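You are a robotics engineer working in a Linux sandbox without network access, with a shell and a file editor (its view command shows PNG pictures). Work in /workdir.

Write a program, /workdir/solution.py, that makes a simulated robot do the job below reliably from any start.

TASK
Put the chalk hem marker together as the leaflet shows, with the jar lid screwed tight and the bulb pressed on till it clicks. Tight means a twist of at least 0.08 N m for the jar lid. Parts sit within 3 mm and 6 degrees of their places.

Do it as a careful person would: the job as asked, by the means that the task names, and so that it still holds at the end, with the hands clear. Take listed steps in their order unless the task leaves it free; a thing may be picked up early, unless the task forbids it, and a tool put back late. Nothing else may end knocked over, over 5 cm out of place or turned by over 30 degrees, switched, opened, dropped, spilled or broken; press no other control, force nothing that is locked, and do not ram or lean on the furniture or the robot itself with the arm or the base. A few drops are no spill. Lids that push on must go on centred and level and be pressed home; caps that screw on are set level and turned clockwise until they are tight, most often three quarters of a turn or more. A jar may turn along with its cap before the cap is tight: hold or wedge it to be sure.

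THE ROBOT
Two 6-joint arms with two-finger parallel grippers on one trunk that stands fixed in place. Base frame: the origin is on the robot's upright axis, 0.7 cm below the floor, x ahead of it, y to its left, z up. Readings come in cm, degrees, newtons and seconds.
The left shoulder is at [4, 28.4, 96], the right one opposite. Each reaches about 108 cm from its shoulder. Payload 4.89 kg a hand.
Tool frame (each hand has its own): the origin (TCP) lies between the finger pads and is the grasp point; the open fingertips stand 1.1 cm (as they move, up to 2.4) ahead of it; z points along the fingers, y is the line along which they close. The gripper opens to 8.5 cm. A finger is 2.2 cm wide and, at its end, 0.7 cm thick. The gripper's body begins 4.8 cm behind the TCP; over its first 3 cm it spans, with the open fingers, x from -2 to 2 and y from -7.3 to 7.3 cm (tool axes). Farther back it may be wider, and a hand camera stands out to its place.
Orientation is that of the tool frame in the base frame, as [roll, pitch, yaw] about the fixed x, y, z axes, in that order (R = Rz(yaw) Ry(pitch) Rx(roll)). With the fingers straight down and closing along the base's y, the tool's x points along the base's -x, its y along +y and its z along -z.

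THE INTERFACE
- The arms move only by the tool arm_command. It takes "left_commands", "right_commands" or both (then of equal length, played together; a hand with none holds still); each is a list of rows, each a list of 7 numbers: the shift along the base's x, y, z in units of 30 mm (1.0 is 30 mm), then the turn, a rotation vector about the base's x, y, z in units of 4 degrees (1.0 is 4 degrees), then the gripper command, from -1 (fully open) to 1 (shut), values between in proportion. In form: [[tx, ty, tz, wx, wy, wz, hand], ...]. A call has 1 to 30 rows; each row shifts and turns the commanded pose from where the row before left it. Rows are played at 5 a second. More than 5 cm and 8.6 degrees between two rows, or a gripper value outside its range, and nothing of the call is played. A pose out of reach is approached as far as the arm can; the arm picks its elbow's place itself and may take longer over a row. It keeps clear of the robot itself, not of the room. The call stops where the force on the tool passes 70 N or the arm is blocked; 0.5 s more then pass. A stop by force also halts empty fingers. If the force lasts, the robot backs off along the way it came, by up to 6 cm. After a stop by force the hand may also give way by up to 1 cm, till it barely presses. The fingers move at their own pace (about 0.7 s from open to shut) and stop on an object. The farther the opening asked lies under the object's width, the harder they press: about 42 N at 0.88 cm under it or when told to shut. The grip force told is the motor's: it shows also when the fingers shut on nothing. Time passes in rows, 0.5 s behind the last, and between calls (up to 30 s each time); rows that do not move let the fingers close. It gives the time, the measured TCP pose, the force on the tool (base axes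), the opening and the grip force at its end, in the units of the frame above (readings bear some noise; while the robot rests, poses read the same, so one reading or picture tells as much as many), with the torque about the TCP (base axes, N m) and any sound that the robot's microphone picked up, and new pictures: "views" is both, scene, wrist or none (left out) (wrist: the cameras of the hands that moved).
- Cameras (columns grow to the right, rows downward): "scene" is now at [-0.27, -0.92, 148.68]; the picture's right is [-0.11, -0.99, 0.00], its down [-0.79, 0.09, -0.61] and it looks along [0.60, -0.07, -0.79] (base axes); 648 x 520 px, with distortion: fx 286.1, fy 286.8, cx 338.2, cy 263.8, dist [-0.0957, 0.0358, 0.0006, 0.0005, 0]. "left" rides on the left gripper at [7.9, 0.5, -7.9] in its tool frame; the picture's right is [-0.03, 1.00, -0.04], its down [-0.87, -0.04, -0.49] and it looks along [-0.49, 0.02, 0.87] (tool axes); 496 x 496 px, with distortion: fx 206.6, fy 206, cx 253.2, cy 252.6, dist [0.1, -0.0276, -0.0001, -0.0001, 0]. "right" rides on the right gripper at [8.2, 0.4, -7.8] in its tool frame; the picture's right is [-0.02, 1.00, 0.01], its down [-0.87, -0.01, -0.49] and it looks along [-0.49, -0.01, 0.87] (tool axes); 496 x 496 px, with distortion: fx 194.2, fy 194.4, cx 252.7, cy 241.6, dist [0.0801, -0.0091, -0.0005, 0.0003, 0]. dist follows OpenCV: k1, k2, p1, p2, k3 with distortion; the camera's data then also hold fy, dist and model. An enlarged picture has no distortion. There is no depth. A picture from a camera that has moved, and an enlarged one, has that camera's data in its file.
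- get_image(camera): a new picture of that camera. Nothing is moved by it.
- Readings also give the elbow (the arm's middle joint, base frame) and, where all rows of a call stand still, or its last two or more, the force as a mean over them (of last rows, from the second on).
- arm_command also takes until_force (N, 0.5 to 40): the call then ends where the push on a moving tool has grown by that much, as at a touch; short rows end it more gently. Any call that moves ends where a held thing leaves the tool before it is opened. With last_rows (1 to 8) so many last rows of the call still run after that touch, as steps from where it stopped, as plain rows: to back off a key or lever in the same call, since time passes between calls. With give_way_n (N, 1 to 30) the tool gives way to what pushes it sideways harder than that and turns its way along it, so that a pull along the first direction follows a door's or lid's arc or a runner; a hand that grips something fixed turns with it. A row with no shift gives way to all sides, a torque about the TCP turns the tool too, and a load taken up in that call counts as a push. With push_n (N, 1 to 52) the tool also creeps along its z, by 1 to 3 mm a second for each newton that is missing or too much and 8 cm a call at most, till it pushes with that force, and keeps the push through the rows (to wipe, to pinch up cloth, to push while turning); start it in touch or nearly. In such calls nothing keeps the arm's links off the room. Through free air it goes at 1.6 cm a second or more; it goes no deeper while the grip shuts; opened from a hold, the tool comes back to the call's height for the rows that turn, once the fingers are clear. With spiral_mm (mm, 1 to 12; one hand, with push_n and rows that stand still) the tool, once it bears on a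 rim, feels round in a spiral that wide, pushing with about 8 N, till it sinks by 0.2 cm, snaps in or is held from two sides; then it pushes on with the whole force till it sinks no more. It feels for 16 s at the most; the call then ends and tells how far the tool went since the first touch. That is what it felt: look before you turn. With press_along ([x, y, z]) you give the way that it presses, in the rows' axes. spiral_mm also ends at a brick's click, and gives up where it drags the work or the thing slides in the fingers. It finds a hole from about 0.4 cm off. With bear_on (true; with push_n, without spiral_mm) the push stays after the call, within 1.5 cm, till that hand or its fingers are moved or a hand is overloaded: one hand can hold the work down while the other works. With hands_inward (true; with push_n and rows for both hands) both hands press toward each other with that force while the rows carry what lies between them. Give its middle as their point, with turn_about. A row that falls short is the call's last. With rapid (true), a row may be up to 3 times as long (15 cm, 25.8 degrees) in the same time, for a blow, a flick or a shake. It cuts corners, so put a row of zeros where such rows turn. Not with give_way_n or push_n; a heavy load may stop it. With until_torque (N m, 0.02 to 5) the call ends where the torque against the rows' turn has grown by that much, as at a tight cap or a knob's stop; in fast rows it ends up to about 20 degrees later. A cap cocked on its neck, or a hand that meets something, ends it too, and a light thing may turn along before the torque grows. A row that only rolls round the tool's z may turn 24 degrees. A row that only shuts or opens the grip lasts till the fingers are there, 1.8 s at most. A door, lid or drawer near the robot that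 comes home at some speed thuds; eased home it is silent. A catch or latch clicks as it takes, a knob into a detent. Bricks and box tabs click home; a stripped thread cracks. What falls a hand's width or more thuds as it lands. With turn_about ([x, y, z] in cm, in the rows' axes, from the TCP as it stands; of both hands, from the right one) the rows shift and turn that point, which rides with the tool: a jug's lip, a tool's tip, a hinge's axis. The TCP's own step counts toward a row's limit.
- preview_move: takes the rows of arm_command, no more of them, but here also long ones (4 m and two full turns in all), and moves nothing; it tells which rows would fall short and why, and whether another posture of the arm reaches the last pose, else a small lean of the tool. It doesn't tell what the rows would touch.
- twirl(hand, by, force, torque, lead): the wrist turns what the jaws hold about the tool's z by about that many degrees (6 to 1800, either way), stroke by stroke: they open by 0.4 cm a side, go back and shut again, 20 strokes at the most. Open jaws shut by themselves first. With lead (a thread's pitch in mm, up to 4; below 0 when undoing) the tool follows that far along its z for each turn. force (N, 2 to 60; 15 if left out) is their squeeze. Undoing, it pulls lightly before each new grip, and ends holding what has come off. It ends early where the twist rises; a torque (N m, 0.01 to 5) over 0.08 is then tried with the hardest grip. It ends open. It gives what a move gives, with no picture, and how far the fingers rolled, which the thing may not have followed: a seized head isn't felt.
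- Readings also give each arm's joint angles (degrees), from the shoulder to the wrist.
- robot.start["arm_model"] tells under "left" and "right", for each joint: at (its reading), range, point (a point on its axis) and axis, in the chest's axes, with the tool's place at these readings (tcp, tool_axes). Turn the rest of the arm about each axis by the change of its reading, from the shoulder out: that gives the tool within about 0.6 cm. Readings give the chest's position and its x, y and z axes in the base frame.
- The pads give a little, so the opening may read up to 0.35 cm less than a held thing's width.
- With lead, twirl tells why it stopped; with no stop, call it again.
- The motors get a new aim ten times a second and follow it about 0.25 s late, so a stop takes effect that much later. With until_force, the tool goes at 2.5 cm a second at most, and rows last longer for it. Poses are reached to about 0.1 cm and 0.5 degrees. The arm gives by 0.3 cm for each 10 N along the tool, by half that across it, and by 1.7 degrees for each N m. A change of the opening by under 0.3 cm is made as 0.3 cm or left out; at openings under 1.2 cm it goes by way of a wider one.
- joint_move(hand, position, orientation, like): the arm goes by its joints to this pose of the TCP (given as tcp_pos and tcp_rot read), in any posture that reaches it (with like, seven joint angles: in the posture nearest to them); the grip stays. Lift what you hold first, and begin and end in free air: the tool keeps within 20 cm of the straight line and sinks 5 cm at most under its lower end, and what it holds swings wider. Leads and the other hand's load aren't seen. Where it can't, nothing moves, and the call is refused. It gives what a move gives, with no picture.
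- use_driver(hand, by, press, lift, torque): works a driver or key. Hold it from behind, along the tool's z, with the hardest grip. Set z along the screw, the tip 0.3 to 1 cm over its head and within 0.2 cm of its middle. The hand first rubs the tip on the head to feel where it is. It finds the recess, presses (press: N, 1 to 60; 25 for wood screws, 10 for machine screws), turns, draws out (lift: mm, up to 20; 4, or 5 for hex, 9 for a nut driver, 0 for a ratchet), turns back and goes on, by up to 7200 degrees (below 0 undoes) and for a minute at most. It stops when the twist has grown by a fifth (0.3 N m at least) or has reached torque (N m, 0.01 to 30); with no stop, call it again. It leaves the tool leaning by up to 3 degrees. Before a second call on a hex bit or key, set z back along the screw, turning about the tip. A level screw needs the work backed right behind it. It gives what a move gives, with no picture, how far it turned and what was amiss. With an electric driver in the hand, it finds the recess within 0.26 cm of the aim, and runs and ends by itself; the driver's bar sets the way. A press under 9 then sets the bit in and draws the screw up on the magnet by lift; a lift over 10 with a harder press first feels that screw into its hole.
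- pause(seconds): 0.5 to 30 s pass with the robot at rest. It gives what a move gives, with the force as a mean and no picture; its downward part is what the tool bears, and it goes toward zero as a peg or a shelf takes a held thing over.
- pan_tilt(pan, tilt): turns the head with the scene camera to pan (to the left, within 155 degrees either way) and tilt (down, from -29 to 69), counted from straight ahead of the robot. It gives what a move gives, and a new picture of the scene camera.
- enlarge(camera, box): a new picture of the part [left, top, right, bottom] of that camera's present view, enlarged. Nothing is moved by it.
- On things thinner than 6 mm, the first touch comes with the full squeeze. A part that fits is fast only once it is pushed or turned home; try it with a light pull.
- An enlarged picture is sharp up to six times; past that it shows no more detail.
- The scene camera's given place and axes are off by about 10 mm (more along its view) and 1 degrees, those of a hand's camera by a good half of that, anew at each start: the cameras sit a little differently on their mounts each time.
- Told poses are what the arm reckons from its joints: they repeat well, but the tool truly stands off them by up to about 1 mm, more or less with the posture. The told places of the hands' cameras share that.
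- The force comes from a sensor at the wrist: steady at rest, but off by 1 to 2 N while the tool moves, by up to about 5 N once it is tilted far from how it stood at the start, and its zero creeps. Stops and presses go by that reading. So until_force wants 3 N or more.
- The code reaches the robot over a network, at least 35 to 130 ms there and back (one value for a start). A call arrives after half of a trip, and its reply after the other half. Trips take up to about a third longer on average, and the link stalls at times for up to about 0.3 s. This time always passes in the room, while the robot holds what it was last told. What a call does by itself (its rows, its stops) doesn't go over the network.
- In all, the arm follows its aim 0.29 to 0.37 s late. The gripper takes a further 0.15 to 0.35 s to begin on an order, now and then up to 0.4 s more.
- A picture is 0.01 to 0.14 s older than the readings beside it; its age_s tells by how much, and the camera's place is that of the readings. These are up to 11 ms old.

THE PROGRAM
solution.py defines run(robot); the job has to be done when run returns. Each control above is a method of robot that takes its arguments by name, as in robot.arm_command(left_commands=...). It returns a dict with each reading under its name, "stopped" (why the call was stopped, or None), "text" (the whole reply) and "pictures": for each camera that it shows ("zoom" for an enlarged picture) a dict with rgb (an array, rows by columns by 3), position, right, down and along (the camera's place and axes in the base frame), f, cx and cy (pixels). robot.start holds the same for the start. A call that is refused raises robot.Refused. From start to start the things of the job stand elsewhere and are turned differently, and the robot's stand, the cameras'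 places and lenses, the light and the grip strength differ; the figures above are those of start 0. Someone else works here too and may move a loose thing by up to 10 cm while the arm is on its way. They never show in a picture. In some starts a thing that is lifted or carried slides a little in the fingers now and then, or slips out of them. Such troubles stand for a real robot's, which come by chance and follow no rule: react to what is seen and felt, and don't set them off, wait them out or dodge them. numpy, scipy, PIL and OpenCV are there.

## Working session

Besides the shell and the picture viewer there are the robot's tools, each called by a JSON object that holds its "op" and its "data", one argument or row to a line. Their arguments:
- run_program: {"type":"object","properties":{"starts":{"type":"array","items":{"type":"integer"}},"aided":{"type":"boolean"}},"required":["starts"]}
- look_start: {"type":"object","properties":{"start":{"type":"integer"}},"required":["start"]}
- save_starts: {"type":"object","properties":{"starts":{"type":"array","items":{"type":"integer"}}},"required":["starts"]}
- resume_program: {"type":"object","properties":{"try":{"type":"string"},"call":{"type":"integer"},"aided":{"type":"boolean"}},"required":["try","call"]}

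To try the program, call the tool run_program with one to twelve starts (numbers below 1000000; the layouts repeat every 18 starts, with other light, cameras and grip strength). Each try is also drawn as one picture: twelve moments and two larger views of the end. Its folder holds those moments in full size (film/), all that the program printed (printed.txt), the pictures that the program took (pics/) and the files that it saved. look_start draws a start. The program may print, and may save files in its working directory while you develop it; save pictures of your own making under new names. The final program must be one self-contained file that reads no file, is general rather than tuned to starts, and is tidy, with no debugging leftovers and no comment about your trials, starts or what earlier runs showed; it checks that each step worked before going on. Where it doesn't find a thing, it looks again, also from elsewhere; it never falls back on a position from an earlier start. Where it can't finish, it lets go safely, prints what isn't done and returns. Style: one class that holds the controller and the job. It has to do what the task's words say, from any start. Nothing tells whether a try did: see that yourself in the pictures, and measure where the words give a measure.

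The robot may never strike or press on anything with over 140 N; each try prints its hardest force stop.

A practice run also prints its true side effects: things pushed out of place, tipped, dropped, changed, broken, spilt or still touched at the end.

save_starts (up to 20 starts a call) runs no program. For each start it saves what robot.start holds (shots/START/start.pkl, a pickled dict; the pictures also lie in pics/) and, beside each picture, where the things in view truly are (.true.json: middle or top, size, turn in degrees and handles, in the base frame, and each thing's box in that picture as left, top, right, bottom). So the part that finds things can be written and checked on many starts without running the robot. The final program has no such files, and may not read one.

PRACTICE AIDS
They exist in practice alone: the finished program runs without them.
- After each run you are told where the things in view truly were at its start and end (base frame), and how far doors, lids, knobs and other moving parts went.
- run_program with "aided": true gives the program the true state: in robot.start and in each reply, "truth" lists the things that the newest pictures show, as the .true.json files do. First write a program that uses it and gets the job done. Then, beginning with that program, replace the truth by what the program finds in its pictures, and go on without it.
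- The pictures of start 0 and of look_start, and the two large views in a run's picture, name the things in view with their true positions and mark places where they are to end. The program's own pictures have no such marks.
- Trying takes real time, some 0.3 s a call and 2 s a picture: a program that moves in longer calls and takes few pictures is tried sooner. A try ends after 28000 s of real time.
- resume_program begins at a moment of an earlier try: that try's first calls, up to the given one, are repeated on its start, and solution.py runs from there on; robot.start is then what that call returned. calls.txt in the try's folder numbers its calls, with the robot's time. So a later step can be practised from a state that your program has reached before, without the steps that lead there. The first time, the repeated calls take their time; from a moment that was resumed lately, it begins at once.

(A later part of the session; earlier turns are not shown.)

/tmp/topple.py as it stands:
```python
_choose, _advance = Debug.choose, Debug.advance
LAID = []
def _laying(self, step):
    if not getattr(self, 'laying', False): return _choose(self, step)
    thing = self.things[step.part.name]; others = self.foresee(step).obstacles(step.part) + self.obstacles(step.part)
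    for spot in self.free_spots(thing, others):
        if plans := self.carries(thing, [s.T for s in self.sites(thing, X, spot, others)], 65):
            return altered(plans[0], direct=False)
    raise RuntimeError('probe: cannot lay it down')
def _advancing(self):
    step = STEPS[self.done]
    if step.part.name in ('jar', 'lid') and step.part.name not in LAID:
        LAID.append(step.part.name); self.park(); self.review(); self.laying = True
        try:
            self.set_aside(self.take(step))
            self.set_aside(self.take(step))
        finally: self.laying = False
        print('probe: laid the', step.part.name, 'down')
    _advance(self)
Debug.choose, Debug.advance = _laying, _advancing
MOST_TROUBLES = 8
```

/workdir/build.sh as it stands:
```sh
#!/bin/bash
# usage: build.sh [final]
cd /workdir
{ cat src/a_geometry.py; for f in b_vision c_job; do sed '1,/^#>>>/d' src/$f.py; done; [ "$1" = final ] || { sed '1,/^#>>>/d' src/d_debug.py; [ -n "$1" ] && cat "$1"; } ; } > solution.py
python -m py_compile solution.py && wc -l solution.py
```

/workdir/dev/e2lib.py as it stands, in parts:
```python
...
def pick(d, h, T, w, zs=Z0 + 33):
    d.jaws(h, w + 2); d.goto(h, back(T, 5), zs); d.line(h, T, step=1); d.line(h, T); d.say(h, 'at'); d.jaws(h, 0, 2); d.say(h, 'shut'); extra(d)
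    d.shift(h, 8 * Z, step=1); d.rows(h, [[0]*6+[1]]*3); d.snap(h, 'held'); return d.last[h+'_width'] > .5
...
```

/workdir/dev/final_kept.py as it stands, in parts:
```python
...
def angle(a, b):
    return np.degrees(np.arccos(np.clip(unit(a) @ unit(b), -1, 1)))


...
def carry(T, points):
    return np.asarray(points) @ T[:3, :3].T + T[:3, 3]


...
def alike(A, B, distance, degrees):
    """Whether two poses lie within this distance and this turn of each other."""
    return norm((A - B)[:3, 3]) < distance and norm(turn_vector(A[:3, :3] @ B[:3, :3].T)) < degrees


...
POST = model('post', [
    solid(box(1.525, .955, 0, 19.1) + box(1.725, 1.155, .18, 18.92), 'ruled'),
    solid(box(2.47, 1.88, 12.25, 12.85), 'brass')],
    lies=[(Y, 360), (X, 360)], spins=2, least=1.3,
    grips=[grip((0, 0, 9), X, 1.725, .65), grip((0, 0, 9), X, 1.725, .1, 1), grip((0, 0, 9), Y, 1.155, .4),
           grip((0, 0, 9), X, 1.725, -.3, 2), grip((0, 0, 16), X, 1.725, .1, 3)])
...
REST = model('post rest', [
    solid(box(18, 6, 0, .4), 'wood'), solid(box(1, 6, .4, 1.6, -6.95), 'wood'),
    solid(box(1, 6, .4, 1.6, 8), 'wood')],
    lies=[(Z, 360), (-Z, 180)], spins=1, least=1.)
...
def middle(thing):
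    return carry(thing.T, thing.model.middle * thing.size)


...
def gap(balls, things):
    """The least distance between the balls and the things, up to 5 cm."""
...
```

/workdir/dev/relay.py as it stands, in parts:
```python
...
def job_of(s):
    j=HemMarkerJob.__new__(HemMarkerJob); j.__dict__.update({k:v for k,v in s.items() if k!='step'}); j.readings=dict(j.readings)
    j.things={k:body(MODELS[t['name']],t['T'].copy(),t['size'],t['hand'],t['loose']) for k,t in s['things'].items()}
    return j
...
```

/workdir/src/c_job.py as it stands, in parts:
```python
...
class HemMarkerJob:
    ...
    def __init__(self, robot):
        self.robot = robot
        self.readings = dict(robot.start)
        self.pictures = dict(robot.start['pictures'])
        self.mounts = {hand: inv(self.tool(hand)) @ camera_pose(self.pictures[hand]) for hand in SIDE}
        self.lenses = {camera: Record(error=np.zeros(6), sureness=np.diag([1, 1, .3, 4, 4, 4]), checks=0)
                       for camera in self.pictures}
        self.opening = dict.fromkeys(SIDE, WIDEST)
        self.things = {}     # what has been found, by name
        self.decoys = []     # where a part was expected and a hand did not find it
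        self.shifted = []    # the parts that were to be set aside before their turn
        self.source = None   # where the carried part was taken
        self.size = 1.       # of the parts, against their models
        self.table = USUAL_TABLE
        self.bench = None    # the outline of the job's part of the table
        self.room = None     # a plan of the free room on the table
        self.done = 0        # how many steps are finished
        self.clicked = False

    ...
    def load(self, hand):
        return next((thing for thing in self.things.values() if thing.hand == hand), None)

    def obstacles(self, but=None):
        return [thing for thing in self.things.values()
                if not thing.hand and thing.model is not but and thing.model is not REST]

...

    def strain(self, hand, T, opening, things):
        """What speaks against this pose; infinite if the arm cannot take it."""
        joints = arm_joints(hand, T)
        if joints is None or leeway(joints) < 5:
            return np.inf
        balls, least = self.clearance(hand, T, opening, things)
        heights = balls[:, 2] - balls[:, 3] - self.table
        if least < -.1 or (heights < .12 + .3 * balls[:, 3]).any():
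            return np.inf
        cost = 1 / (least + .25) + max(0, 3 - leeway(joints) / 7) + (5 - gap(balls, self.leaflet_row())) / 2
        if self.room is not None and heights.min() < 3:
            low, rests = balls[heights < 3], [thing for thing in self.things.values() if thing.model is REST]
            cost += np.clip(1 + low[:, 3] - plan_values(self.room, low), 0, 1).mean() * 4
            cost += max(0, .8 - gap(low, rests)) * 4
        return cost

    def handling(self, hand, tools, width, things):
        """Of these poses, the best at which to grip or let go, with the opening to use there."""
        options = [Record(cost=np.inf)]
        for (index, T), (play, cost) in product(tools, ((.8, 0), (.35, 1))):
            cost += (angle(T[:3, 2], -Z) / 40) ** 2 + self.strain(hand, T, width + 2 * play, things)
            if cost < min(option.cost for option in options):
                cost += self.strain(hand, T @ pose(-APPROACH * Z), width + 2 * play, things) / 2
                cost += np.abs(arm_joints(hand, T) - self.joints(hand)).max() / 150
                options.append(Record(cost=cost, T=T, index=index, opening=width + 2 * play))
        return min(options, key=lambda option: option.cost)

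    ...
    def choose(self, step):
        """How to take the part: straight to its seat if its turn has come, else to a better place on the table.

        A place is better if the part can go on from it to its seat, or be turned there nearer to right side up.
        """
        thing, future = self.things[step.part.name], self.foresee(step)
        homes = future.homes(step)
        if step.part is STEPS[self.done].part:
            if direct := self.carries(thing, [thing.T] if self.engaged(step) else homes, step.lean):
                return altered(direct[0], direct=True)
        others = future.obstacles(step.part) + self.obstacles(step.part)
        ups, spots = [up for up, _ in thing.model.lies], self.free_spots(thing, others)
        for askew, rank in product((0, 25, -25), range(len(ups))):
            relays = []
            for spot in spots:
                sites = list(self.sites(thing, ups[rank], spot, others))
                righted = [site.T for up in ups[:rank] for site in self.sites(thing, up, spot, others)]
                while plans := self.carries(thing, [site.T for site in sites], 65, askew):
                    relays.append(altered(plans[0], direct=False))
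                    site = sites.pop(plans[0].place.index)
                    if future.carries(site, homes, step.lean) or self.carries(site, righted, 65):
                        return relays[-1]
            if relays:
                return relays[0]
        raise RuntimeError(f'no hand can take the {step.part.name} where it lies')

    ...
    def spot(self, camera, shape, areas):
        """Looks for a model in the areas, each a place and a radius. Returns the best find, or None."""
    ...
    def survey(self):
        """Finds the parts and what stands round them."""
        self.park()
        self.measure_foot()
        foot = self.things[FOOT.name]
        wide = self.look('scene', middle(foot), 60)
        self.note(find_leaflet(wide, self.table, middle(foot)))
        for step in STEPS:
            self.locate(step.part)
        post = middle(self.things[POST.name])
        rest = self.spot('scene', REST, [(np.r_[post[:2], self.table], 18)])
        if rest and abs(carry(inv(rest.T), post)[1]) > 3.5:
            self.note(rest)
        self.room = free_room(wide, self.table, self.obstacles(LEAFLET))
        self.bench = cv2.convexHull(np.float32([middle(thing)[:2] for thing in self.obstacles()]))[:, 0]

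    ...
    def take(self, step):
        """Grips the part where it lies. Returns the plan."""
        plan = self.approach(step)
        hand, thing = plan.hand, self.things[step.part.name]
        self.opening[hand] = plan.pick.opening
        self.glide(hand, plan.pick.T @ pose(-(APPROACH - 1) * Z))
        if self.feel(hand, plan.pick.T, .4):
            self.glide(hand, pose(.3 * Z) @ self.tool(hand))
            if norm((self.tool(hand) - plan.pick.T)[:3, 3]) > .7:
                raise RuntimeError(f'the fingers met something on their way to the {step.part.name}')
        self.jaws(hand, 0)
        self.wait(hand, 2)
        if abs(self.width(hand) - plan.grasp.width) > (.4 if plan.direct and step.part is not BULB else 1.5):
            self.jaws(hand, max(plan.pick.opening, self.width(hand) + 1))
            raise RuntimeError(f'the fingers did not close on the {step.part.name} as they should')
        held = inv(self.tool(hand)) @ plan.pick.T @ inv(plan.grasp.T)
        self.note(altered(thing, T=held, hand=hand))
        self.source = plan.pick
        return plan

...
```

{"op": "run_program", "data": {
  "starts": [14,4,10,16],
  "aided": true
}}

```text
start 14: the program ran to its end; ended at 796 s after 314 calls; force stops 0; side effects: none; picture: runs/033_start14/film.png
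truly, at the start (base frame, cm): hem marker foot middle [60.0, 15.4, 75.7], turned 130.0 degrees; ruled post middle [44.9, 24.2, 75.1], turned -48.0 degrees; nozzle slider middle [71.5, -15.7, 74.6], turned -131.0 degrees; chalk jar middle [75.8, 3.1, 75.6], turned 141.0 degrees; jar lid middle [56.2, 0.9, 74.4], turned -92.0 degrees; puffer bulb middle [78.9, -19.2, 75.0], turned 173.0 degrees; leaflet middle [84.2, 30.3, 86.5], turned -44.0 degrees; post rest middle [45.2, 27.3, 74.0], turned -30.0 degrees; black crepe swatch middle [87.4, -26.8, 74.9], turned -41.0 degrees
truly, at the end (base frame, cm): hem marker foot middle [60.0, 15.4, 75.7], turned 130.0 degrees; ruled post middle [62.0, 13.0, 84.2], turned -50.0 degrees; nozzle slider middle [59.0, 16.4, 88.8], turned 130.0 degrees; chalk jar middle [57.9, 17.7, 90.2], turned 130.0 degrees; jar lid middle [57.8, 17.8, 93.0], turned -18.0 degrees; puffer bulb middle [57.7, 17.9, 96.0], turned -104.0 degrees
The post is on the foot.
The slider is on the post.
Trouble: the jar is not where it was.
The jar is on the slider.
probe: laid the lid down
Trouble: the fingers did not close on the lid as they should.
The lid is tight at 0.15 N m.
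The lid is on the jar.
The bulb is on the lid.
t 796.2 views 84 calls 314 cpu 129

start 4: the program ran to its end; ended at 650 s after 282 calls; force stops 0; side effects: none; picture: runs/033_start4/film.png
truly, at the start (base frame, cm): hem marker foot middle [62.6, -35.8, 75.7], turned 9.0 degrees; ruled post middle [62.8, -20.8, 75.4], turned -61.0 degrees; nozzle slider middle [42.7, -69.6, 74.5], turned -69.0 degrees; chalk jar middle [48.8, -45.7, 75.6], turned 61.0 degrees; jar lid middle [60.1, -66.6, 74.4], turned 174.0 degrees; puffer bulb middle [59.6, -60.2, 75.0], turned -124.0 degrees; black crepe swatch middle [43.6, -83.1, 74.9], turned -82.0 degrees; green satin swatch middle [57.9, -81.0, 74.9], turned -82.0 degrees; post rest middle [63.5, -21.9, 74.0], turned -65.0 degrees; card rest middle [53.8, -86.0, 73.9], turned -82.0 degrees; grey wool swatch middle [46.8, -91.5, 74.9], turned -82.0 degrees; red satin swatch middle [61.1, -89.3, 74.9], turned -82.0 degrees
truly, at the end (base frame, cm): hem marker foot middle [62.6, -35.8, 75.7], turned 9.0 degrees; ruled post middle [59.5, -36.3, 83.9], turned -171.0 degrees; nozzle slider middle [63.9, -35.6, 88.6], turned 9.0 degrees; chalk jar middle [61.3, -23.9, 75.3], turned -45.0 degrees; jar lid middle [60.1, -66.6, 74.4], turned 174.0 degrees; puffer bulb middle [59.6, -60.2, 75.0], turned -124.0 degrees
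The post is on the foot.
The slider is on the post.
probe: laid the jar down
Trouble: the fingers met something on their way to the jar.
Trouble: the fingers met something on their way to the jar.
Trouble: the fingers met something on their way to the jar.
Trouble: the fingers met something on their way to the jar.
Trouble: the fingers met something on their way to the jar.
Trouble: the fingers met something on their way to the jar.
Trouble: the fingers met something on their way to the jar.
Trouble: the fingers met something on their way to the jar.
Not done: jar, lid, bulb
t 649.7 views 91 calls 282 cpu 120

start 10: the program ran to its end; ended at 839 s after 334 calls; force stops 0; side effects: none; picture: runs/033_start10/film.png
truly, at the start (base frame, cm): hem marker foot middle [55.7, 3.2, 77.0], turned -56.0 degrees; ruled post middle [51.4, 19.3, 76.9], turned 116.0 degrees; nozzle slider middle [63.7, -14.4, 75.9], turned -88.0 degrees; chalk jar middle [83.0, -5.0, 77.0], turned -111.0 degrees; jar lid middle [74.4, 2.1, 75.8], turned 140.0 degrees; puffer bulb middle [77.9, -20.0, 76.4], turned -141.0 degrees; black crepe swatch middle [84.4, -28.4, 76.3], turned -62.0 degrees; post rest middle [51.8, 22.3, 75.5], turned -51.0 degrees; grey wool swatch middle [89.9, -35.0, 76.3], turned -62.0 degrees; leaflet middle [90.3, 22.3, 88.9], turned -50.0 degrees; card rest middle [94.6, -27.8, 75.4], turned -62.0 degrees; green satin swatch middle [96.8, -21.9, 76.3], turned -62.0 degrees
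truly, at the end (base frame, cm): hem marker foot middle [55.7, 3.2, 77.0], turned -56.0 degrees; ruled post middle [54.0, 5.7, 85.1], turned 124.0 degrees; nozzle slider middle [56.4, 2.1, 89.5], turned -56.0 degrees; chalk jar middle [57.3, 0.7, 90.9], turned 34.0 degrees; jar lid middle [57.4, 0.6, 93.5], turned -42.0 degrees; puffer bulb middle [57.4, 0.6, 96.4], turned 153.0 degrees
The post is on the foot.
Trouble: the slider slipped out of the fingers.
The slider is on the post.
probe: laid the jar down
The jar is on the slider.
probe: laid the lid down
The lid is tight at 0.15 N m.
The lid is on the jar.
The bulb is on the lid.
t 838.8 views 83 calls 334 cpu 128

start 16: the program ran to its end; ended at 815 s after 331 calls; force stops 0; side effects: none; picture: runs/033_start16/film.png
truly, at the start (base frame, cm): hem marker foot middle [58.6, 19.8, 76.2], turned -47.0 degrees; ruled post middle [40.0, 26.2, 75.8], turned -43.0 degrees; nozzle slider middle [49.1, 9.3, 75.0], turned -59.0 degrees; chalk jar middle [70.3, 7.5, 76.1], turned 135.0 degrees; jar lid middle [70.6, 1.4, 74.8], turned 122.0 degrees; puffer bulb middle [82.2, 4.0, 75.5], turned -11.0 degrees; post rest middle [36.7, 25.1, 74.4], turned -36.0 degrees; leaflet middle [80.6, 36.3, 86.2], turned -33.0 degrees; black crepe swatch middle [79.9, -21.0, 75.3], turned -32.0 degrees; green satin swatch middle [87.6, -8.7, 75.3], turned -32.0 degrees; card rest middle [88.6, -15.2, 74.4], turned -32.0 degrees
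truly, at the end (base frame, cm): hem marker foot middle [58.6, 19.8, 76.2], turned -47.0 degrees; ruled post middle [56.5, 22.1, 84.8], turned -47.0 degrees; nozzle slider middle [59.6, 18.8, 89.5], turned -47.0 degrees; chalk jar middle [60.8, 17.6, 91.0], turned -136.0 degrees; jar lid middle [60.9, 17.5, 93.7], turned -162.0 degrees; puffer bulb middle [61.0, 17.4, 96.9], turned -74.0 degrees
The post is on the foot.
The slider is on the post.
probe: laid the jar down
The jar is on the slider.
probe: laid the lid down
The lid is tight at 0.14 N m.
The lid is on the jar.
The bulb is on the lid.
t 815.3 views 78 calls 331 cpu 131
```

```bash
cd /workdir && cp dev/final_kept.py solution.py; for d in runs/033*; do echo $d; grep -E "set_aside|TROUBLE|INSPECT" $d/log.txt | cut -c1-150; done
```

```text
runs/033_start10
 139.5 #65 INSPECT post v31 aside 0.10 above -0.02 deg 0.18 match 0.79 seat 0.89  err [0.07 0.05 0.05] tilt 0.1/0 yaw -56.1/124.0
 185.6 #80 TROUBLE the slider slipped out of the fingers 0.00 8.52
 262.1 #114 INSPECT slider v45 aside 0.01 above 0.07 deg 0.73 match 0.89 seat 0.83  err [0.01 0.05 0.14] tilt 1.1/2 yaw -56.0/-56.0
 290.9 #126 set_aside  cpu 75
 331.1 #143 set_aside  cpu 79
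 379.9 #162 set_aside  cpu 85
 452.8 #193 INSPECT jar v58 aside 0.06 above -0.19 deg 0.24 match 0.90 seat 0.85  err [ 0.03 -0.04  0.21] tilt 1.4/2 yaw -55.9/34.0
 482.6 #205 set_aside  cpu 96
 526.3 #222 set_aside  cpu 100
 575.2 #240 set_aside  cpu 109
 645.0 #270 INSPECT lid v71 aside 0.08 above 0.48 deg 0.08 match 0.84 seat 0.90  err [-0.01  0.01  0.14] tilt 1.5/2 yaw -55.8/-23.0
 752.3 #297 INSPECT lid v75 aside 0.04 above -0.10 deg 0.19 match 0.81 seat 0.92  err [ 0.02 -0.03  0.14] tilt 1.4/2 yaw -52.5/-43.0
 828.6 #332 INSPECT bulb v82 aside 0.07 above -0.01 deg 0.19 match 0.87 seat 0.68  err [-0.02 -0.05  0.11] tilt 1.4/2 yaw -56.4/153.0
runs/033_start14
 146.3 #70 INSPECT post v30 aside 0.28 above -0.00 deg 0.38 match 0.81 seat 0.87  err [-0.16 -0.21  0.04] tilt 0.2/0 yaw 130.2/-50.0
 222.6 #100 INSPECT slider v37 aside 0.03 above 0.05 deg 0.72 match 0.91 seat 0.89  err [-0.06  0.02  0.14] tilt 0.9/2 yaw 129.8/130.0
 243.4 #108 TROUBLE the jar is not where it was 3.76 4.92
 307.7 #139 INSPECT jar v50 aside 0.07 above -0.18 deg 0.20 match 0.85 seat 0.80  err [-0.01  0.09  0.22] tilt 1.3/2 yaw 130.0/130.0
 339.3 #151 set_aside  cpu 76
 384.7 #168 set_aside  cpu 81
 437.1 #188 TROUBLE the fingers did not close on the lid as they should 3.76 5.00
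 477.1 #207 set_aside  cpu 100
 526.1 #224 set_aside  cpu 108
 597.5 #254 INSPECT lid v72 aside 0.03 above 0.66 deg 0.49 match 0.88 seat 0.92  err [0.02 0.04 0.25] tilt 1.8/2 yaw 130.1/137.0
 716.4 #280 INSPECT lid v76 aside 0.06 above -0.07 deg 0.30 match 0.85 seat 0.92  err [-0.01  0.02  0.21] tilt 1.5/2 yaw 132.1/-19.0
 790.0 #313 INSPECT bulb v83 aside 0.07 above -0.05 deg 0.30 match 0.85 seat 0.80  err [-0.02 -0.09  0.19] tilt 1.7/2 yaw 133.0/-104.0
runs/033_start16
 131.8 #62 INSPECT post v29 aside 0.17 above -0.03 deg 0.17 match 0.81 seat 0.88  err [-0.16 -0.01  0.01] tilt 0.1/0 yaw -46.6/-47.0
 198.3 #91 INSPECT slider v36 aside 0.04 above 0.06 deg 1.13 match 0.79 seat 0.89  err [0.02 0.06 0.12] tilt 1.3/1 yaw -46.6/-47.0
 243.9 #108 set_aside  cpu 61
 285.7 #125 set_aside  cpu 65
 338.7 #145 set_aside  cpu 72
 404.1 #175 INSPECT jar v50 aside 0.05 above -0.20 deg 0.14 match 0.85 seat 0.87  err [-0.01  0.09  0.22] tilt 1.5/2 yaw -46.5/-137.0
 434.1 #187 set_aside  cpu 83
 477.9 #204 set_aside  cpu 88
 527.0 #222 set_aside  cpu 99
 582.0 #242 set_aside  cpu 112
 649.3 #272 INSPECT lid v66 aside 0.05 above 0.44 deg 0.50 match 0.88 seat 0.90  err [ 0.08 -0.1   0.11] tilt 2.0/2 yaw -46.7/117.0
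 734.4 #297 INSPECT lid v70 aside 0.11 above -0.07 deg 0.27 match 0.84 seat 0.59  err [0.04 0.07 0.1 ] tilt 1.7/2 yaw -40.7/-163.0
 806.6 #329 INSPECT bulb v77 aside 0.01 above -0.05 deg 0.22 match 0.95 seat 0.85  err [-0.01 -0.05  0.18] tilt 1.8/2 yaw -44.2/-74.0
runs/033_start4
 140.4 #72 INSPECT post v36 aside 0.06 above -0.05 deg 0.18 match 0.86 seat 0.68  err [-0.08  0.13  0.01] tilt 0.1/0 yaw 9.2/-171.0
 210.2 #101 INSPECT slider v43 aside 0.08 above 0.13 deg 1.73 match 0.79 seat 0.82  err [-0.05  0.    0.1 ] tilt 1.7/1 yaw 9.1/9.0
 240.8 #114 set_aside  cpu 61
 304.3 #139 set_aside  cpu 67
 349.6 #157 TROUBLE the fingers met something on their way to the jar 4.88 4.88
 390.4 #174 TROUBLE the fingers met something on their way to the jar 4.88 4.88
 430.8 #191 TROUBLE the fingers met something on their way to the jar 4.88 4.88
 471.4 #208 TROUBLE the fingers met something on their way to the jar 4.88 4.88
 512.6 #225 TROUBLE the fingers met something on their way to the jar 4.88 4.88
 553.1 #242 TROUBLE the fingers met something on their way to the jar 4.88 4.88
 594.4 #259 TROUBLE the fingers met something on their way to the jar 4.88 4.88
 635.6 #276 TROUBLE the fingers met something on their way to the jar 4.88 4.88
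```

```bash
cd /workdir && awk '$1>=225 && $1<=392' runs/033_start4/log.txt | cut -c1-230 | grep -vE "track|identify"; grep "post rest" runs/033_start4/log.txt | cut -c1-200 | head; python - <<'E'
import pickle,cv2,numpy as np
L=pickle.load(open('runs/033_start4/views.pkl','rb'))
t=[]
for k in range(44,56):
    im=cv2.resize(cv2.imdecode(L[k]['rgb'],1)[...,::-1].copy(),(380,380),interpolation=cv2.INTER_AREA)
    cv2.putText(im,str(k),(2,16),0,.6,(0,255,255),1); t.append(im)
cv2.imwrite('/tmp/m.png',np.vstack([np.hstack(t[i:i+4]) for i in range(0,12,4)]))
E
```

```text
 227.6 #107   note jar  [ 48.77 -45.64  75.56] match 0.94 size 1.013 err [-0.03  0.06 -0.04] tilt 0.1/0 yaw -29.3/61.0
 232.8 #110   note jar  [ 48.78 -45.75  75.64] match 0.91 size 1.013 err [-0.02 -0.05  0.04] tilt 0.9/0 yaw -29.3/61.0
 237.8 #112     arm_command {'until_force': 6}   [ 48.38 -46.42  77.46] F [0.6, -1.2, 1.2] M [0.03, 0.19, 0.1] w 4.93   
 240.8 #114   note jar right [ 0.27 -0.04  1.97] match 0.91 size 1.013 err [-0.02 -0.05  0.04] tilt 0.9/0 yaw -119.3/61.0
 240.8 #114 set_aside  cpu 61
 242.8 #115 put_down   cpu 61
 260.3 #119     arm_command {'until_force': 6}   [ 59.86 -20.79  76.49] F [-1.8, 1.5, -1.3] M [-0.21, -0.16, 0.2] w 3.23 above -12.26 aside 11.55  
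 262.1 #120     arm_command {'until_force': 4}  the row's line, as far along as the tool got  [ 59.89 -20.67  76.06] F [-1.6, 1.5, 0.0] M [-0.22, -0.14, 0.19] w 3.23 above -12.68 aside 11.62  
 262.1 #120 let_go   cpu 61
 262.1 #120   note jar  [ 59.94 -22.51  75.31] match 0.91 size 1.013 err [0.04 0.09 0.01] tilt 90.0/91 yaw 170.9/-53.0
 266.5 #122 take jar cpu 61
 290.3 #131 calibrated left 2 [-0.23  0.16 -0.31  0.43  0.44 -0.24]
 290.3 #132   note jar  [ 59.99 -22.65  75.3 ] match 0.87 size 1.013 err [ 0.09 -0.05 -0.  ] tilt 89.9/90 yaw -1.8/-76.0
 295.7 #135   note jar  [ 59.91 -22.62  75.39] match 0.88 size 1.013 err [ 0.01 -0.02  0.09] tilt 90.0/90 yaw -4.1/-76.0
 301.2 #137     arm_command {'until_force': 6}   [ 59.99 -22.21  77.02] F [0.0, -0.4, 0.3] M [0.06, -0.03, 0.0] w 4.84   
 304.3 #139   note jar left [-0.41 -0.08  1.63] match 0.88 size 1.013 err [ 0.01 -0.02  0.09] tilt 90.0/90 yaw -4.1/1.0
 304.3 #139 set_aside  cpu 67
 306.2 #140 put_down   cpu 67
 311.1 #142     arm_command {'until_force': 6}   [ 59.55 -22.13  77.22] F [-0.3, -0.2, 0.1] M [0.04, -0.05, 0.01] w 3.23 above -12.35 aside 11.75  
 312.8 #143     arm_command {'until_force': 4}  the row's line, as far along as the tool got  [ 59.56 -22.14  77.01] F [-0.4, -0.5, 0.7] M [0.08, -0.04, 0.01] w 3.23 above -12.56 aside 11.73  
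 312.8 #143 let_go   cpu 67
 312.8 #143   note jar  [ 59.79 -22.49  75.38] match 0.88 size 1.013 err [-0.01 -0.09  0.08] tilt 90.1/90 yaw 58.1/-35.0
 323.6 #146 review cpu 67
 323.6 #147 take jar cpu 69
 323.6 #147   plan right RELAY cost 5.15 3.56 1.59 tcp [-0.78  0.    4.18] x [-0.87  0.   -0.5 ] lean 60 30 open 4.85 0.5s
 338.0 #151   note jar  [ 59.8  -22.38  75.21] match 0.95 size 1.013 err [-0.    0.02 -0.09] tilt 89.8/90 yaw 29.0/-45.0
 338.0 #151   plan right RELAY cost 2.85 2.71 1.64 tcp [-0.78  0.    4.18] x [-0.87  0.   -0.5 ] lean 60 30 open 4.85 0.6s
 343.4 #154   note jar  [ 59.67 -22.38  75.31] match 0.89 size 1.013 err [-0.13  0.02  0.01] tilt 89.4/90 yaw -95.4/-45.0
 343.4 #154   plan right RELAY cost 2.73 2.59 1.64 tcp [-0.78  0.    4.18] x [-0.87  0.   -0.5 ] lean 59 30 open 4.85 0.6s
 348.4 #156     arm_command {'until_force': 6}  the row's line, as far along as the tool got  [ 57.66 -20.48  76.74] F [-2.5, 2.2, 1.0] M [-0.25, -0.2, 0.04] w 4.88   
 349.6 #157 TROUBLE the fingers met something on their way to the jar 4.88 4.88
 349.6 #157 let_go   cpu 73
 363.5 #161 take_stock cpu 73
 363.5 #163 review cpu 73
 363.5 #164 take jar cpu 75
 363.5 #164   plan right RELAY cost 5.03 3.44 1.59 tcp [-0.78  0.    4.18] x [-0.87  0.   -0.5 ] lean 59 30 open 4.85 0.6s
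 378.6 #168   note jar  [ 59.81 -22.57  75.18] match 0.97 size 1.013 err [-0.19  0.03 -0.12] tilt 89.8/90 yaw -102.8/-45.0
 378.6 #168   plan right RELAY cost 2.89 2.79 1.60 tcp [-0.78  0.    4.18] x [-0.87  0.   -0.5 ] lean 60 30 open 4.85 0.6s
 384.3 #171   note jar  [ 59.82 -22.57  75.24] match 0.96 size 1.013 err [-0.18  0.03 -0.06] tilt 89.8/90 yaw -35.4/-45.0
 384.3 #171   plan right RELAY cost 2.81 2.67 1.64 tcp [-0.78  0.    4.18] x [-0.87  0.   -0.5 ] lean 60 30 open 4.85 0.5s
 389.2 #173     arm_command {'until_force': 6}  the row's line, as far along as the tool got  [ 57.93 -20.64  76.69] F [-2.6, 2.0, 1.0] M [-0.24, -0.19, 0.04] w 4.88   
 390.4 #174 TROUBLE the fingers met something on their way to the jar 4.88 4.88
 390.4 #174 let_go   cpu 79
  81.7 #46   identify v30 post rest merit 1.32 match 0.62 [ 63.42 -21.28  74.44] up [-0.02  0.02  1.  ] 
  81.7 #47   identify v31 post rest merit 1.39 match 0.64 [ 64.21 -22.16  72.85] up [-0.02 -0.05  1.  ] 
```

View /tmp/m.png

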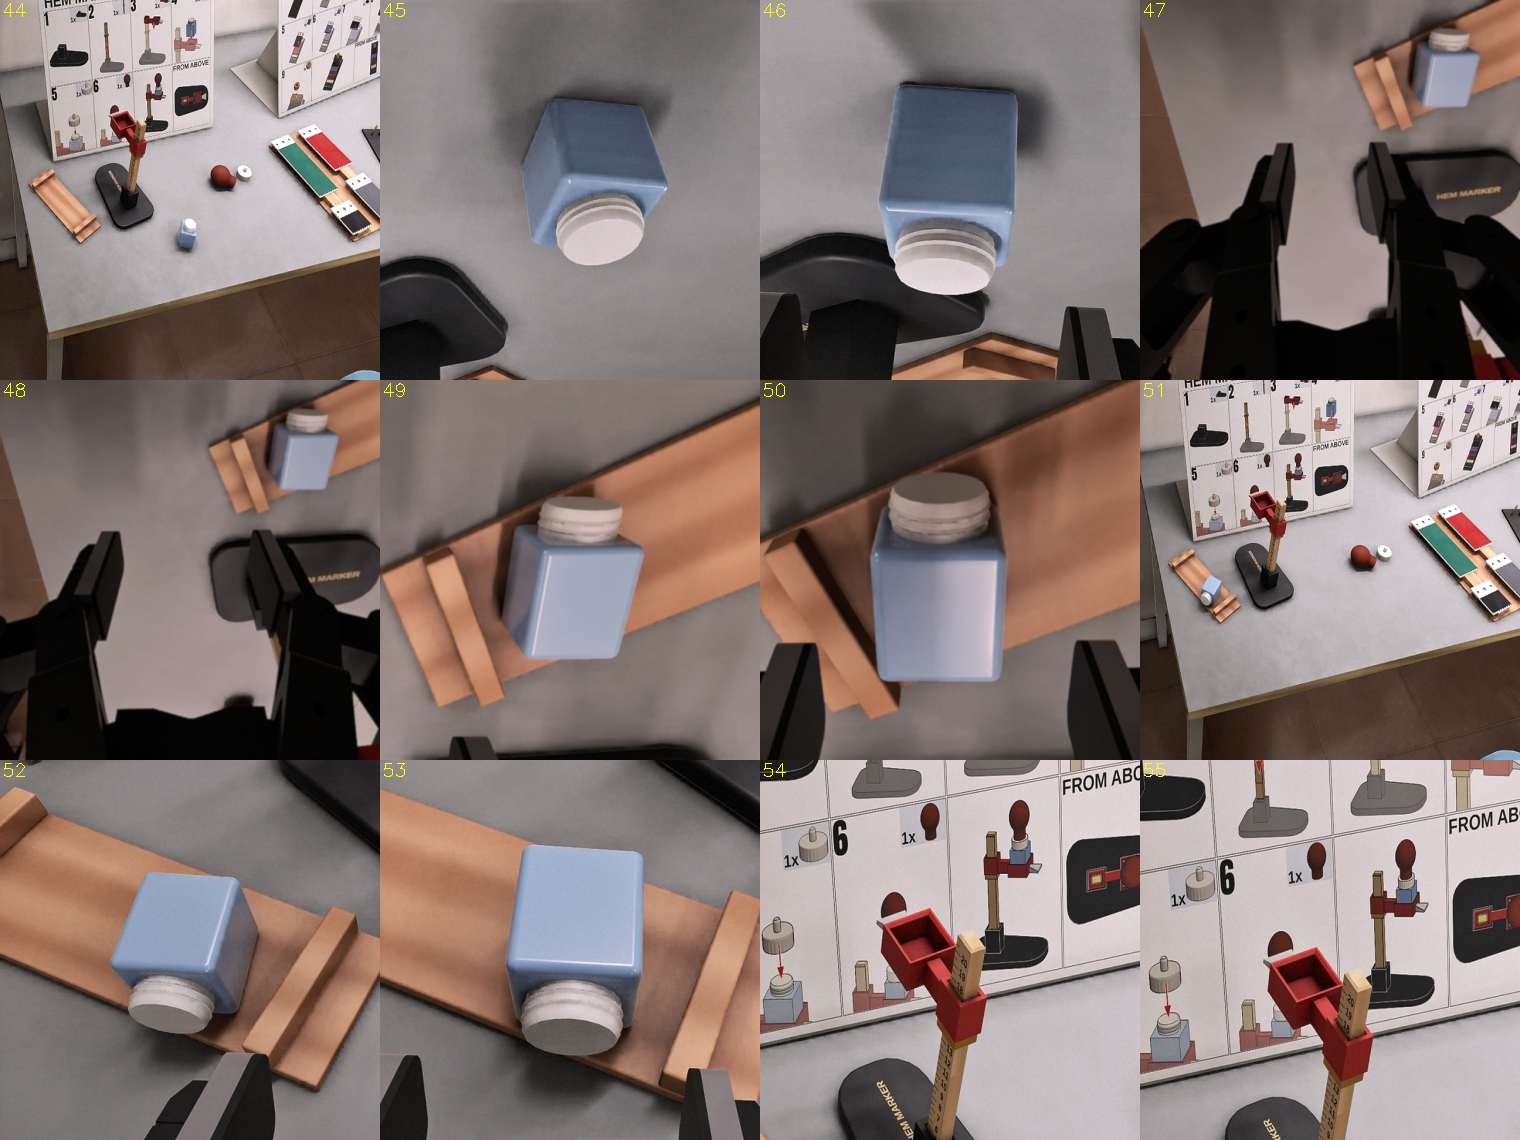

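```bash
cd /workdir && grep -nE "REST|self\.things\.(values|items)|in self\.things" src/c_job.py; python - <<'E'
p='src/c_job.py'; s=open(p).read()
def rep(a,b):
    global s
    assert s.count(a)==1,(s.count(a),a); s=s.replace(a,b)
rep('''        self.shifted = []    #''','''        self.missed = []     # the tool's poses at which a grip failed
        self.shifted = []    #''')
rep('''    def strain(self, hand, T, opening, things):''','''    def bare_rest(self):
        """The post's rest, unless the post still lies along it."""
        return [thing for thing in self.things.values() if thing.model is REST
                and (self.done or abs(carry(inv(thing.T), middle(self.things[POST.name]))[1]) > 3.5)]

    def strain(self, hand, T, opening, things):''')
rep('''            low, rests = balls[heights < 3], [thing for thing in self.things.values() if thing.model is REST]
''','''            low = balls[heights < 3]
''')
rep('gap(low, rests)','gap(low, self.bare_rest())')
rep('''        """Of these poses, the best at which to grip or let go, with the opening to use there."""
''','''        """Of these poses, the best at which to grip or let go, with the opening to use there.

        It counts against a pose if a grip failed there, and a second failure rules it out.
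        """
''')
rep('''            cost += (angle(T[:3, 2], -Z) / 40) ** 2 + self.strain(hand, T, width + 2 * play, things)
''','''            misses = sum(alike(T, missed, 1.5, 10) for missed in self.missed)
            cost += 3 * misses if misses < 2 else np.inf
            cost += (angle(T[:3, 2], -Z) / 40) ** 2 + self.strain(hand, T, width + 2 * play, things)
''')
rep('''        others = future.obstacles(step.part) + self.obstacles(step.part)
''','''        others = future.obstacles(step.part) + [other for other in self.things.values() if other is not thing]
''')
rep('''        rest = self.spot('scene', REST, [(np.r_[post[:2], self.table], 18)])
        if rest and abs(carry(inv(rest.T), post)[1]) > 3.5:
''','''        if rest := self.spot('scene', REST, [(np.r_[post[:2], self.table], 18)]):
''')
rep('''                raise RuntimeError(f'the fingers met something''','''                self.missed.append(plan.pick.T)
                raise RuntimeError(f'the fingers met something''')
rep('''            raise RuntimeError(f'the fingers did not close''','''            self.missed.append(plan.pick.T)
            raise RuntimeError(f'the fingers did not close''')
rep('''        self.source = plan.pick
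''','''        self.source, self.missed = plan.pick, []
''')
open(p,'w').write(s)
E
sed -i 's/j.readings=dict(j.readings)$/j.readings=dict(j.readings); j.missed=[]/' dev/relay.py
sed -i 's/others = self.foresee(step).obstacles(step.part) + self.obstacles(step.part)/others = self.foresee(step).obstacles(step.part) + [o for o in self.things.values() if o is not thing and (o.model is not REST or not ON_REST)]/' /tmp/topple.py
(cat /tmp/topple.py; echo "ON_REST = True") > /tmp/topple_rest.py; (cat /tmp/topple.py; echo "ON_REST = False") > /tmp/topple_free.py
grep -h "identify.*post rest" runs/03[12]*/log.txt | wc -l; for d in runs/03[12]*; do echo $d $(grep -c "note post rest" $d/log.txt) $(grep "identify.*post rest" $d/log.txt | sed -E 's/.*merit ([0-9.]+) match [0-9.]+ (\[[^]]*\]).*/\1\2/' | sort -r | head -1); done; grep -n -A22 "def spot" src/c_job.py; ./build.sh /tmp/topple_rest.py
```

```text
65:        return next((thing for thing in self.things.values() if thing.hand == hand), None)
68:        return [thing for thing in self.things.values()
69:                if not thing.hand and thing.model is not but and thing.model is not REST]
73:        return [thing for thing in self.things.values() if thing.model is not LEAFLET and thing.model is not REST]
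172:        return [altered(thing, model=LEAFLET_ROW) for thing in self.things.values() if thing.model is LEAFLET]
185:            low, rests = balls[heights < 3], [thing for thing in self.things.values() if thing.model is REST]
314:        carried += [thing for thing in self.things.values() if thing.hand == hand]
407:        if FOOT.name in self.things:
417:            for lookout in self.lookouts(place, 26 if LEAFLET.name in self.things else 40, 1):
459:        rest = self.spot('scene', REST, [(np.r_[post[:2], self.table], 18)])
27
runs/031_start0 0 1.42[44.12 11.69 76.04]
runs/031_start1 0 1.51[43.28 32.51 73.92]
runs/031_start2 0 1.69[45.27 23.21 73.49]
runs/031_start3 0 1.33[65.8 -5.07 73.65]
runs/031_start4 0 1.38[ 63.96 -22. 73.38]
runs/031_start5 0 1.28[ 57.21 -21.49 74.98]
runs/031_start6 0 1.71[44.62 26.19 74.31]
runs/031_start7 0 1.37[ 63.58 -18.57 75.68]
runs/031_start8 0 1.33[41.02 21.09 73.04]
runs/032_start10 0 1.52[51.44 21.3 75.76]
runs/032_start11 1 1.40[49. 15.51 75.2 ]
runs/032_start12 0 1.72[58.2 30.97 73.05]
runs/032_start13 0 1.33[55.66 36.23 73.44]
runs/032_start14 1 1.41[29.36 1.16 75.32]
runs/032_start15 0 1.55[49.32 20.39 74.48]
runs/032_start16 0 1.66[37.02 25.16 73.71]
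runs/032_start17 0 1.49[55.65 31.58 74.14]
runs/032_start9 1 1.93[55.39 17.26 73.55]
392:    def spot(self, camera, shape, areas):
393-        """Looks for a model in the areas, each a place and a radius. Returns the best find, or None."""
394-        best = None
395-        for place, radius in areas:
396-            view, level = self.look(camera, place, radius), place[2]
397-            taken = [thing for thing in self.obstacles(shape)
398-                     if thing.model is LEAFLET or (thing.model is SLIDER and level < self.table + 3)]
399-            hints = [search(view, all_yaws(shape, self.size, level, shape.lies[0], blob), shape.radius / 2 + 1)[0]
400-                     for blob in blobs(view, shape, level + 1.5, taken, int(60 / shape.radius))]
401-            for hint in sorted((hint for hint in hints if hint.score > .5), key=lambda hint: -hint.score)[:4]:
402-                at = middle(lowered(view, hint, level + 1.5))
403-                close = self.look(camera, at, shape.radius + 4)
404-                thing = self.doubted(identify(close, shape, self.size, level, at, self.screens()))
405-                if thing.merit > (best.merit if best else shape.least):
406-                    best = flattened(thing)
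407-                    hover = bottom(best) - level
408-                    best = lowered(close, best, middle(best)[2] - hover + np.clip(hover, 0, 1.3) * (shape is POST))
409-                if thing.merit > shape.least + .4:
410-                    return best
411-        return best
412-
413-    def areas(self):
414-        """Overlapping areas that cover the job's part of the table, the likeliest first."""
1774 solution.py
```

{"op": "run_program", "data": {
  "starts": [4],
  "aided": true
}}

```text
start 4: the program ran to its end; ended at 964 s after 424 calls; force stops 0; side effects: none; picture: runs/034_start4/film.png
truly, at the start (base frame, cm): hem marker foot middle [62.6, -35.8, 75.7], turned 9.0 degrees; ruled post middle [62.8, -20.8, 75.4], turned -61.0 degrees; nozzle slider middle [42.7, -69.6, 74.5], turned -69.0 degrees; chalk jar middle [48.8, -45.7, 75.6], turned 61.0 degrees; jar lid middle [60.1, -66.6, 74.4], turned 174.0 degrees; puffer bulb middle [59.6, -60.2, 75.0], turned -124.0 degrees; black crepe swatch middle [43.6, -83.1, 74.9], turned -82.0 degrees; green satin swatch middle [57.9, -81.0, 74.9], turned -82.0 degrees; post rest middle [63.5, -21.9, 74.0], turned -65.0 degrees; card rest middle [53.8, -86.0, 73.9], turned -82.0 degrees; grey wool swatch middle [46.8, -91.5, 74.9], turned -82.0 degrees; red satin swatch middle [61.1, -89.3, 74.9], turned -82.0 degrees
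truly, at the end (base frame, cm): hem marker foot middle [62.6, -35.8, 75.7], turned 9.0 degrees; ruled post middle [59.6, -36.3, 83.9], turned 9.0 degrees; nozzle slider middle [63.9, -35.6, 88.5], turned 9.0 degrees; chalk jar middle [65.6, -35.3, 89.9], turned 9.0 degrees; jar lid middle [65.7, -35.3, 92.6], turned -74.0 degrees; puffer bulb middle [65.8, -35.3, 95.6], turned -172.0 degrees
The post is on the foot.
The slider is on the post.
probe: laid the jar down
The jar is on the slider.
Trouble: the lid slipped out of the fingers.
Trouble: the fingers did not close on the lid as they should.
Trouble: the lid slipped out of the fingers.
Trouble: the fingers did not close on the lid as they should.
The lid is tight at 0.15 N m.
The lid is on the jar.
The bulb is on the lid.
t 964.1 views 121 calls 424 cpu 135
```

```bash
cd /workdir && cp dev/final_kept.py solution.py; for d in runs/034*; do echo $d; grep -E "set_aside|TROUBLE|note post rest" $d/log.txt | cut -c1-150; done
```

```text
runs/034_start4
  46.9 #34   note post rest  [ 62.45 -22.03  74.54] match 0.63 size 1.005 
 231.9 #104 set_aside  cpu 49
 293.8 #128 set_aside  cpu 56
 337.5 #146 set_aside  cpu 63
 376.6 #163 set_aside  cpu 66
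 483.0 #207 set_aside  cpu 77
 487.3 #209 TROUBLE the lid slipped out of the fingers 4.80 0.00
 543.4 #241 set_aside  cpu 86
 594.9 #260 TROUBLE the fingers did not close on the lid as they should 4.80 4.88
 652.7 #294 set_aside  cpu 103
 654.3 #295 TROUBLE the lid slipped out of the fingers 4.80 0.00
 711.8 #329 TROUBLE the fingers did not close on the lid as they should 4.80 4.88
```

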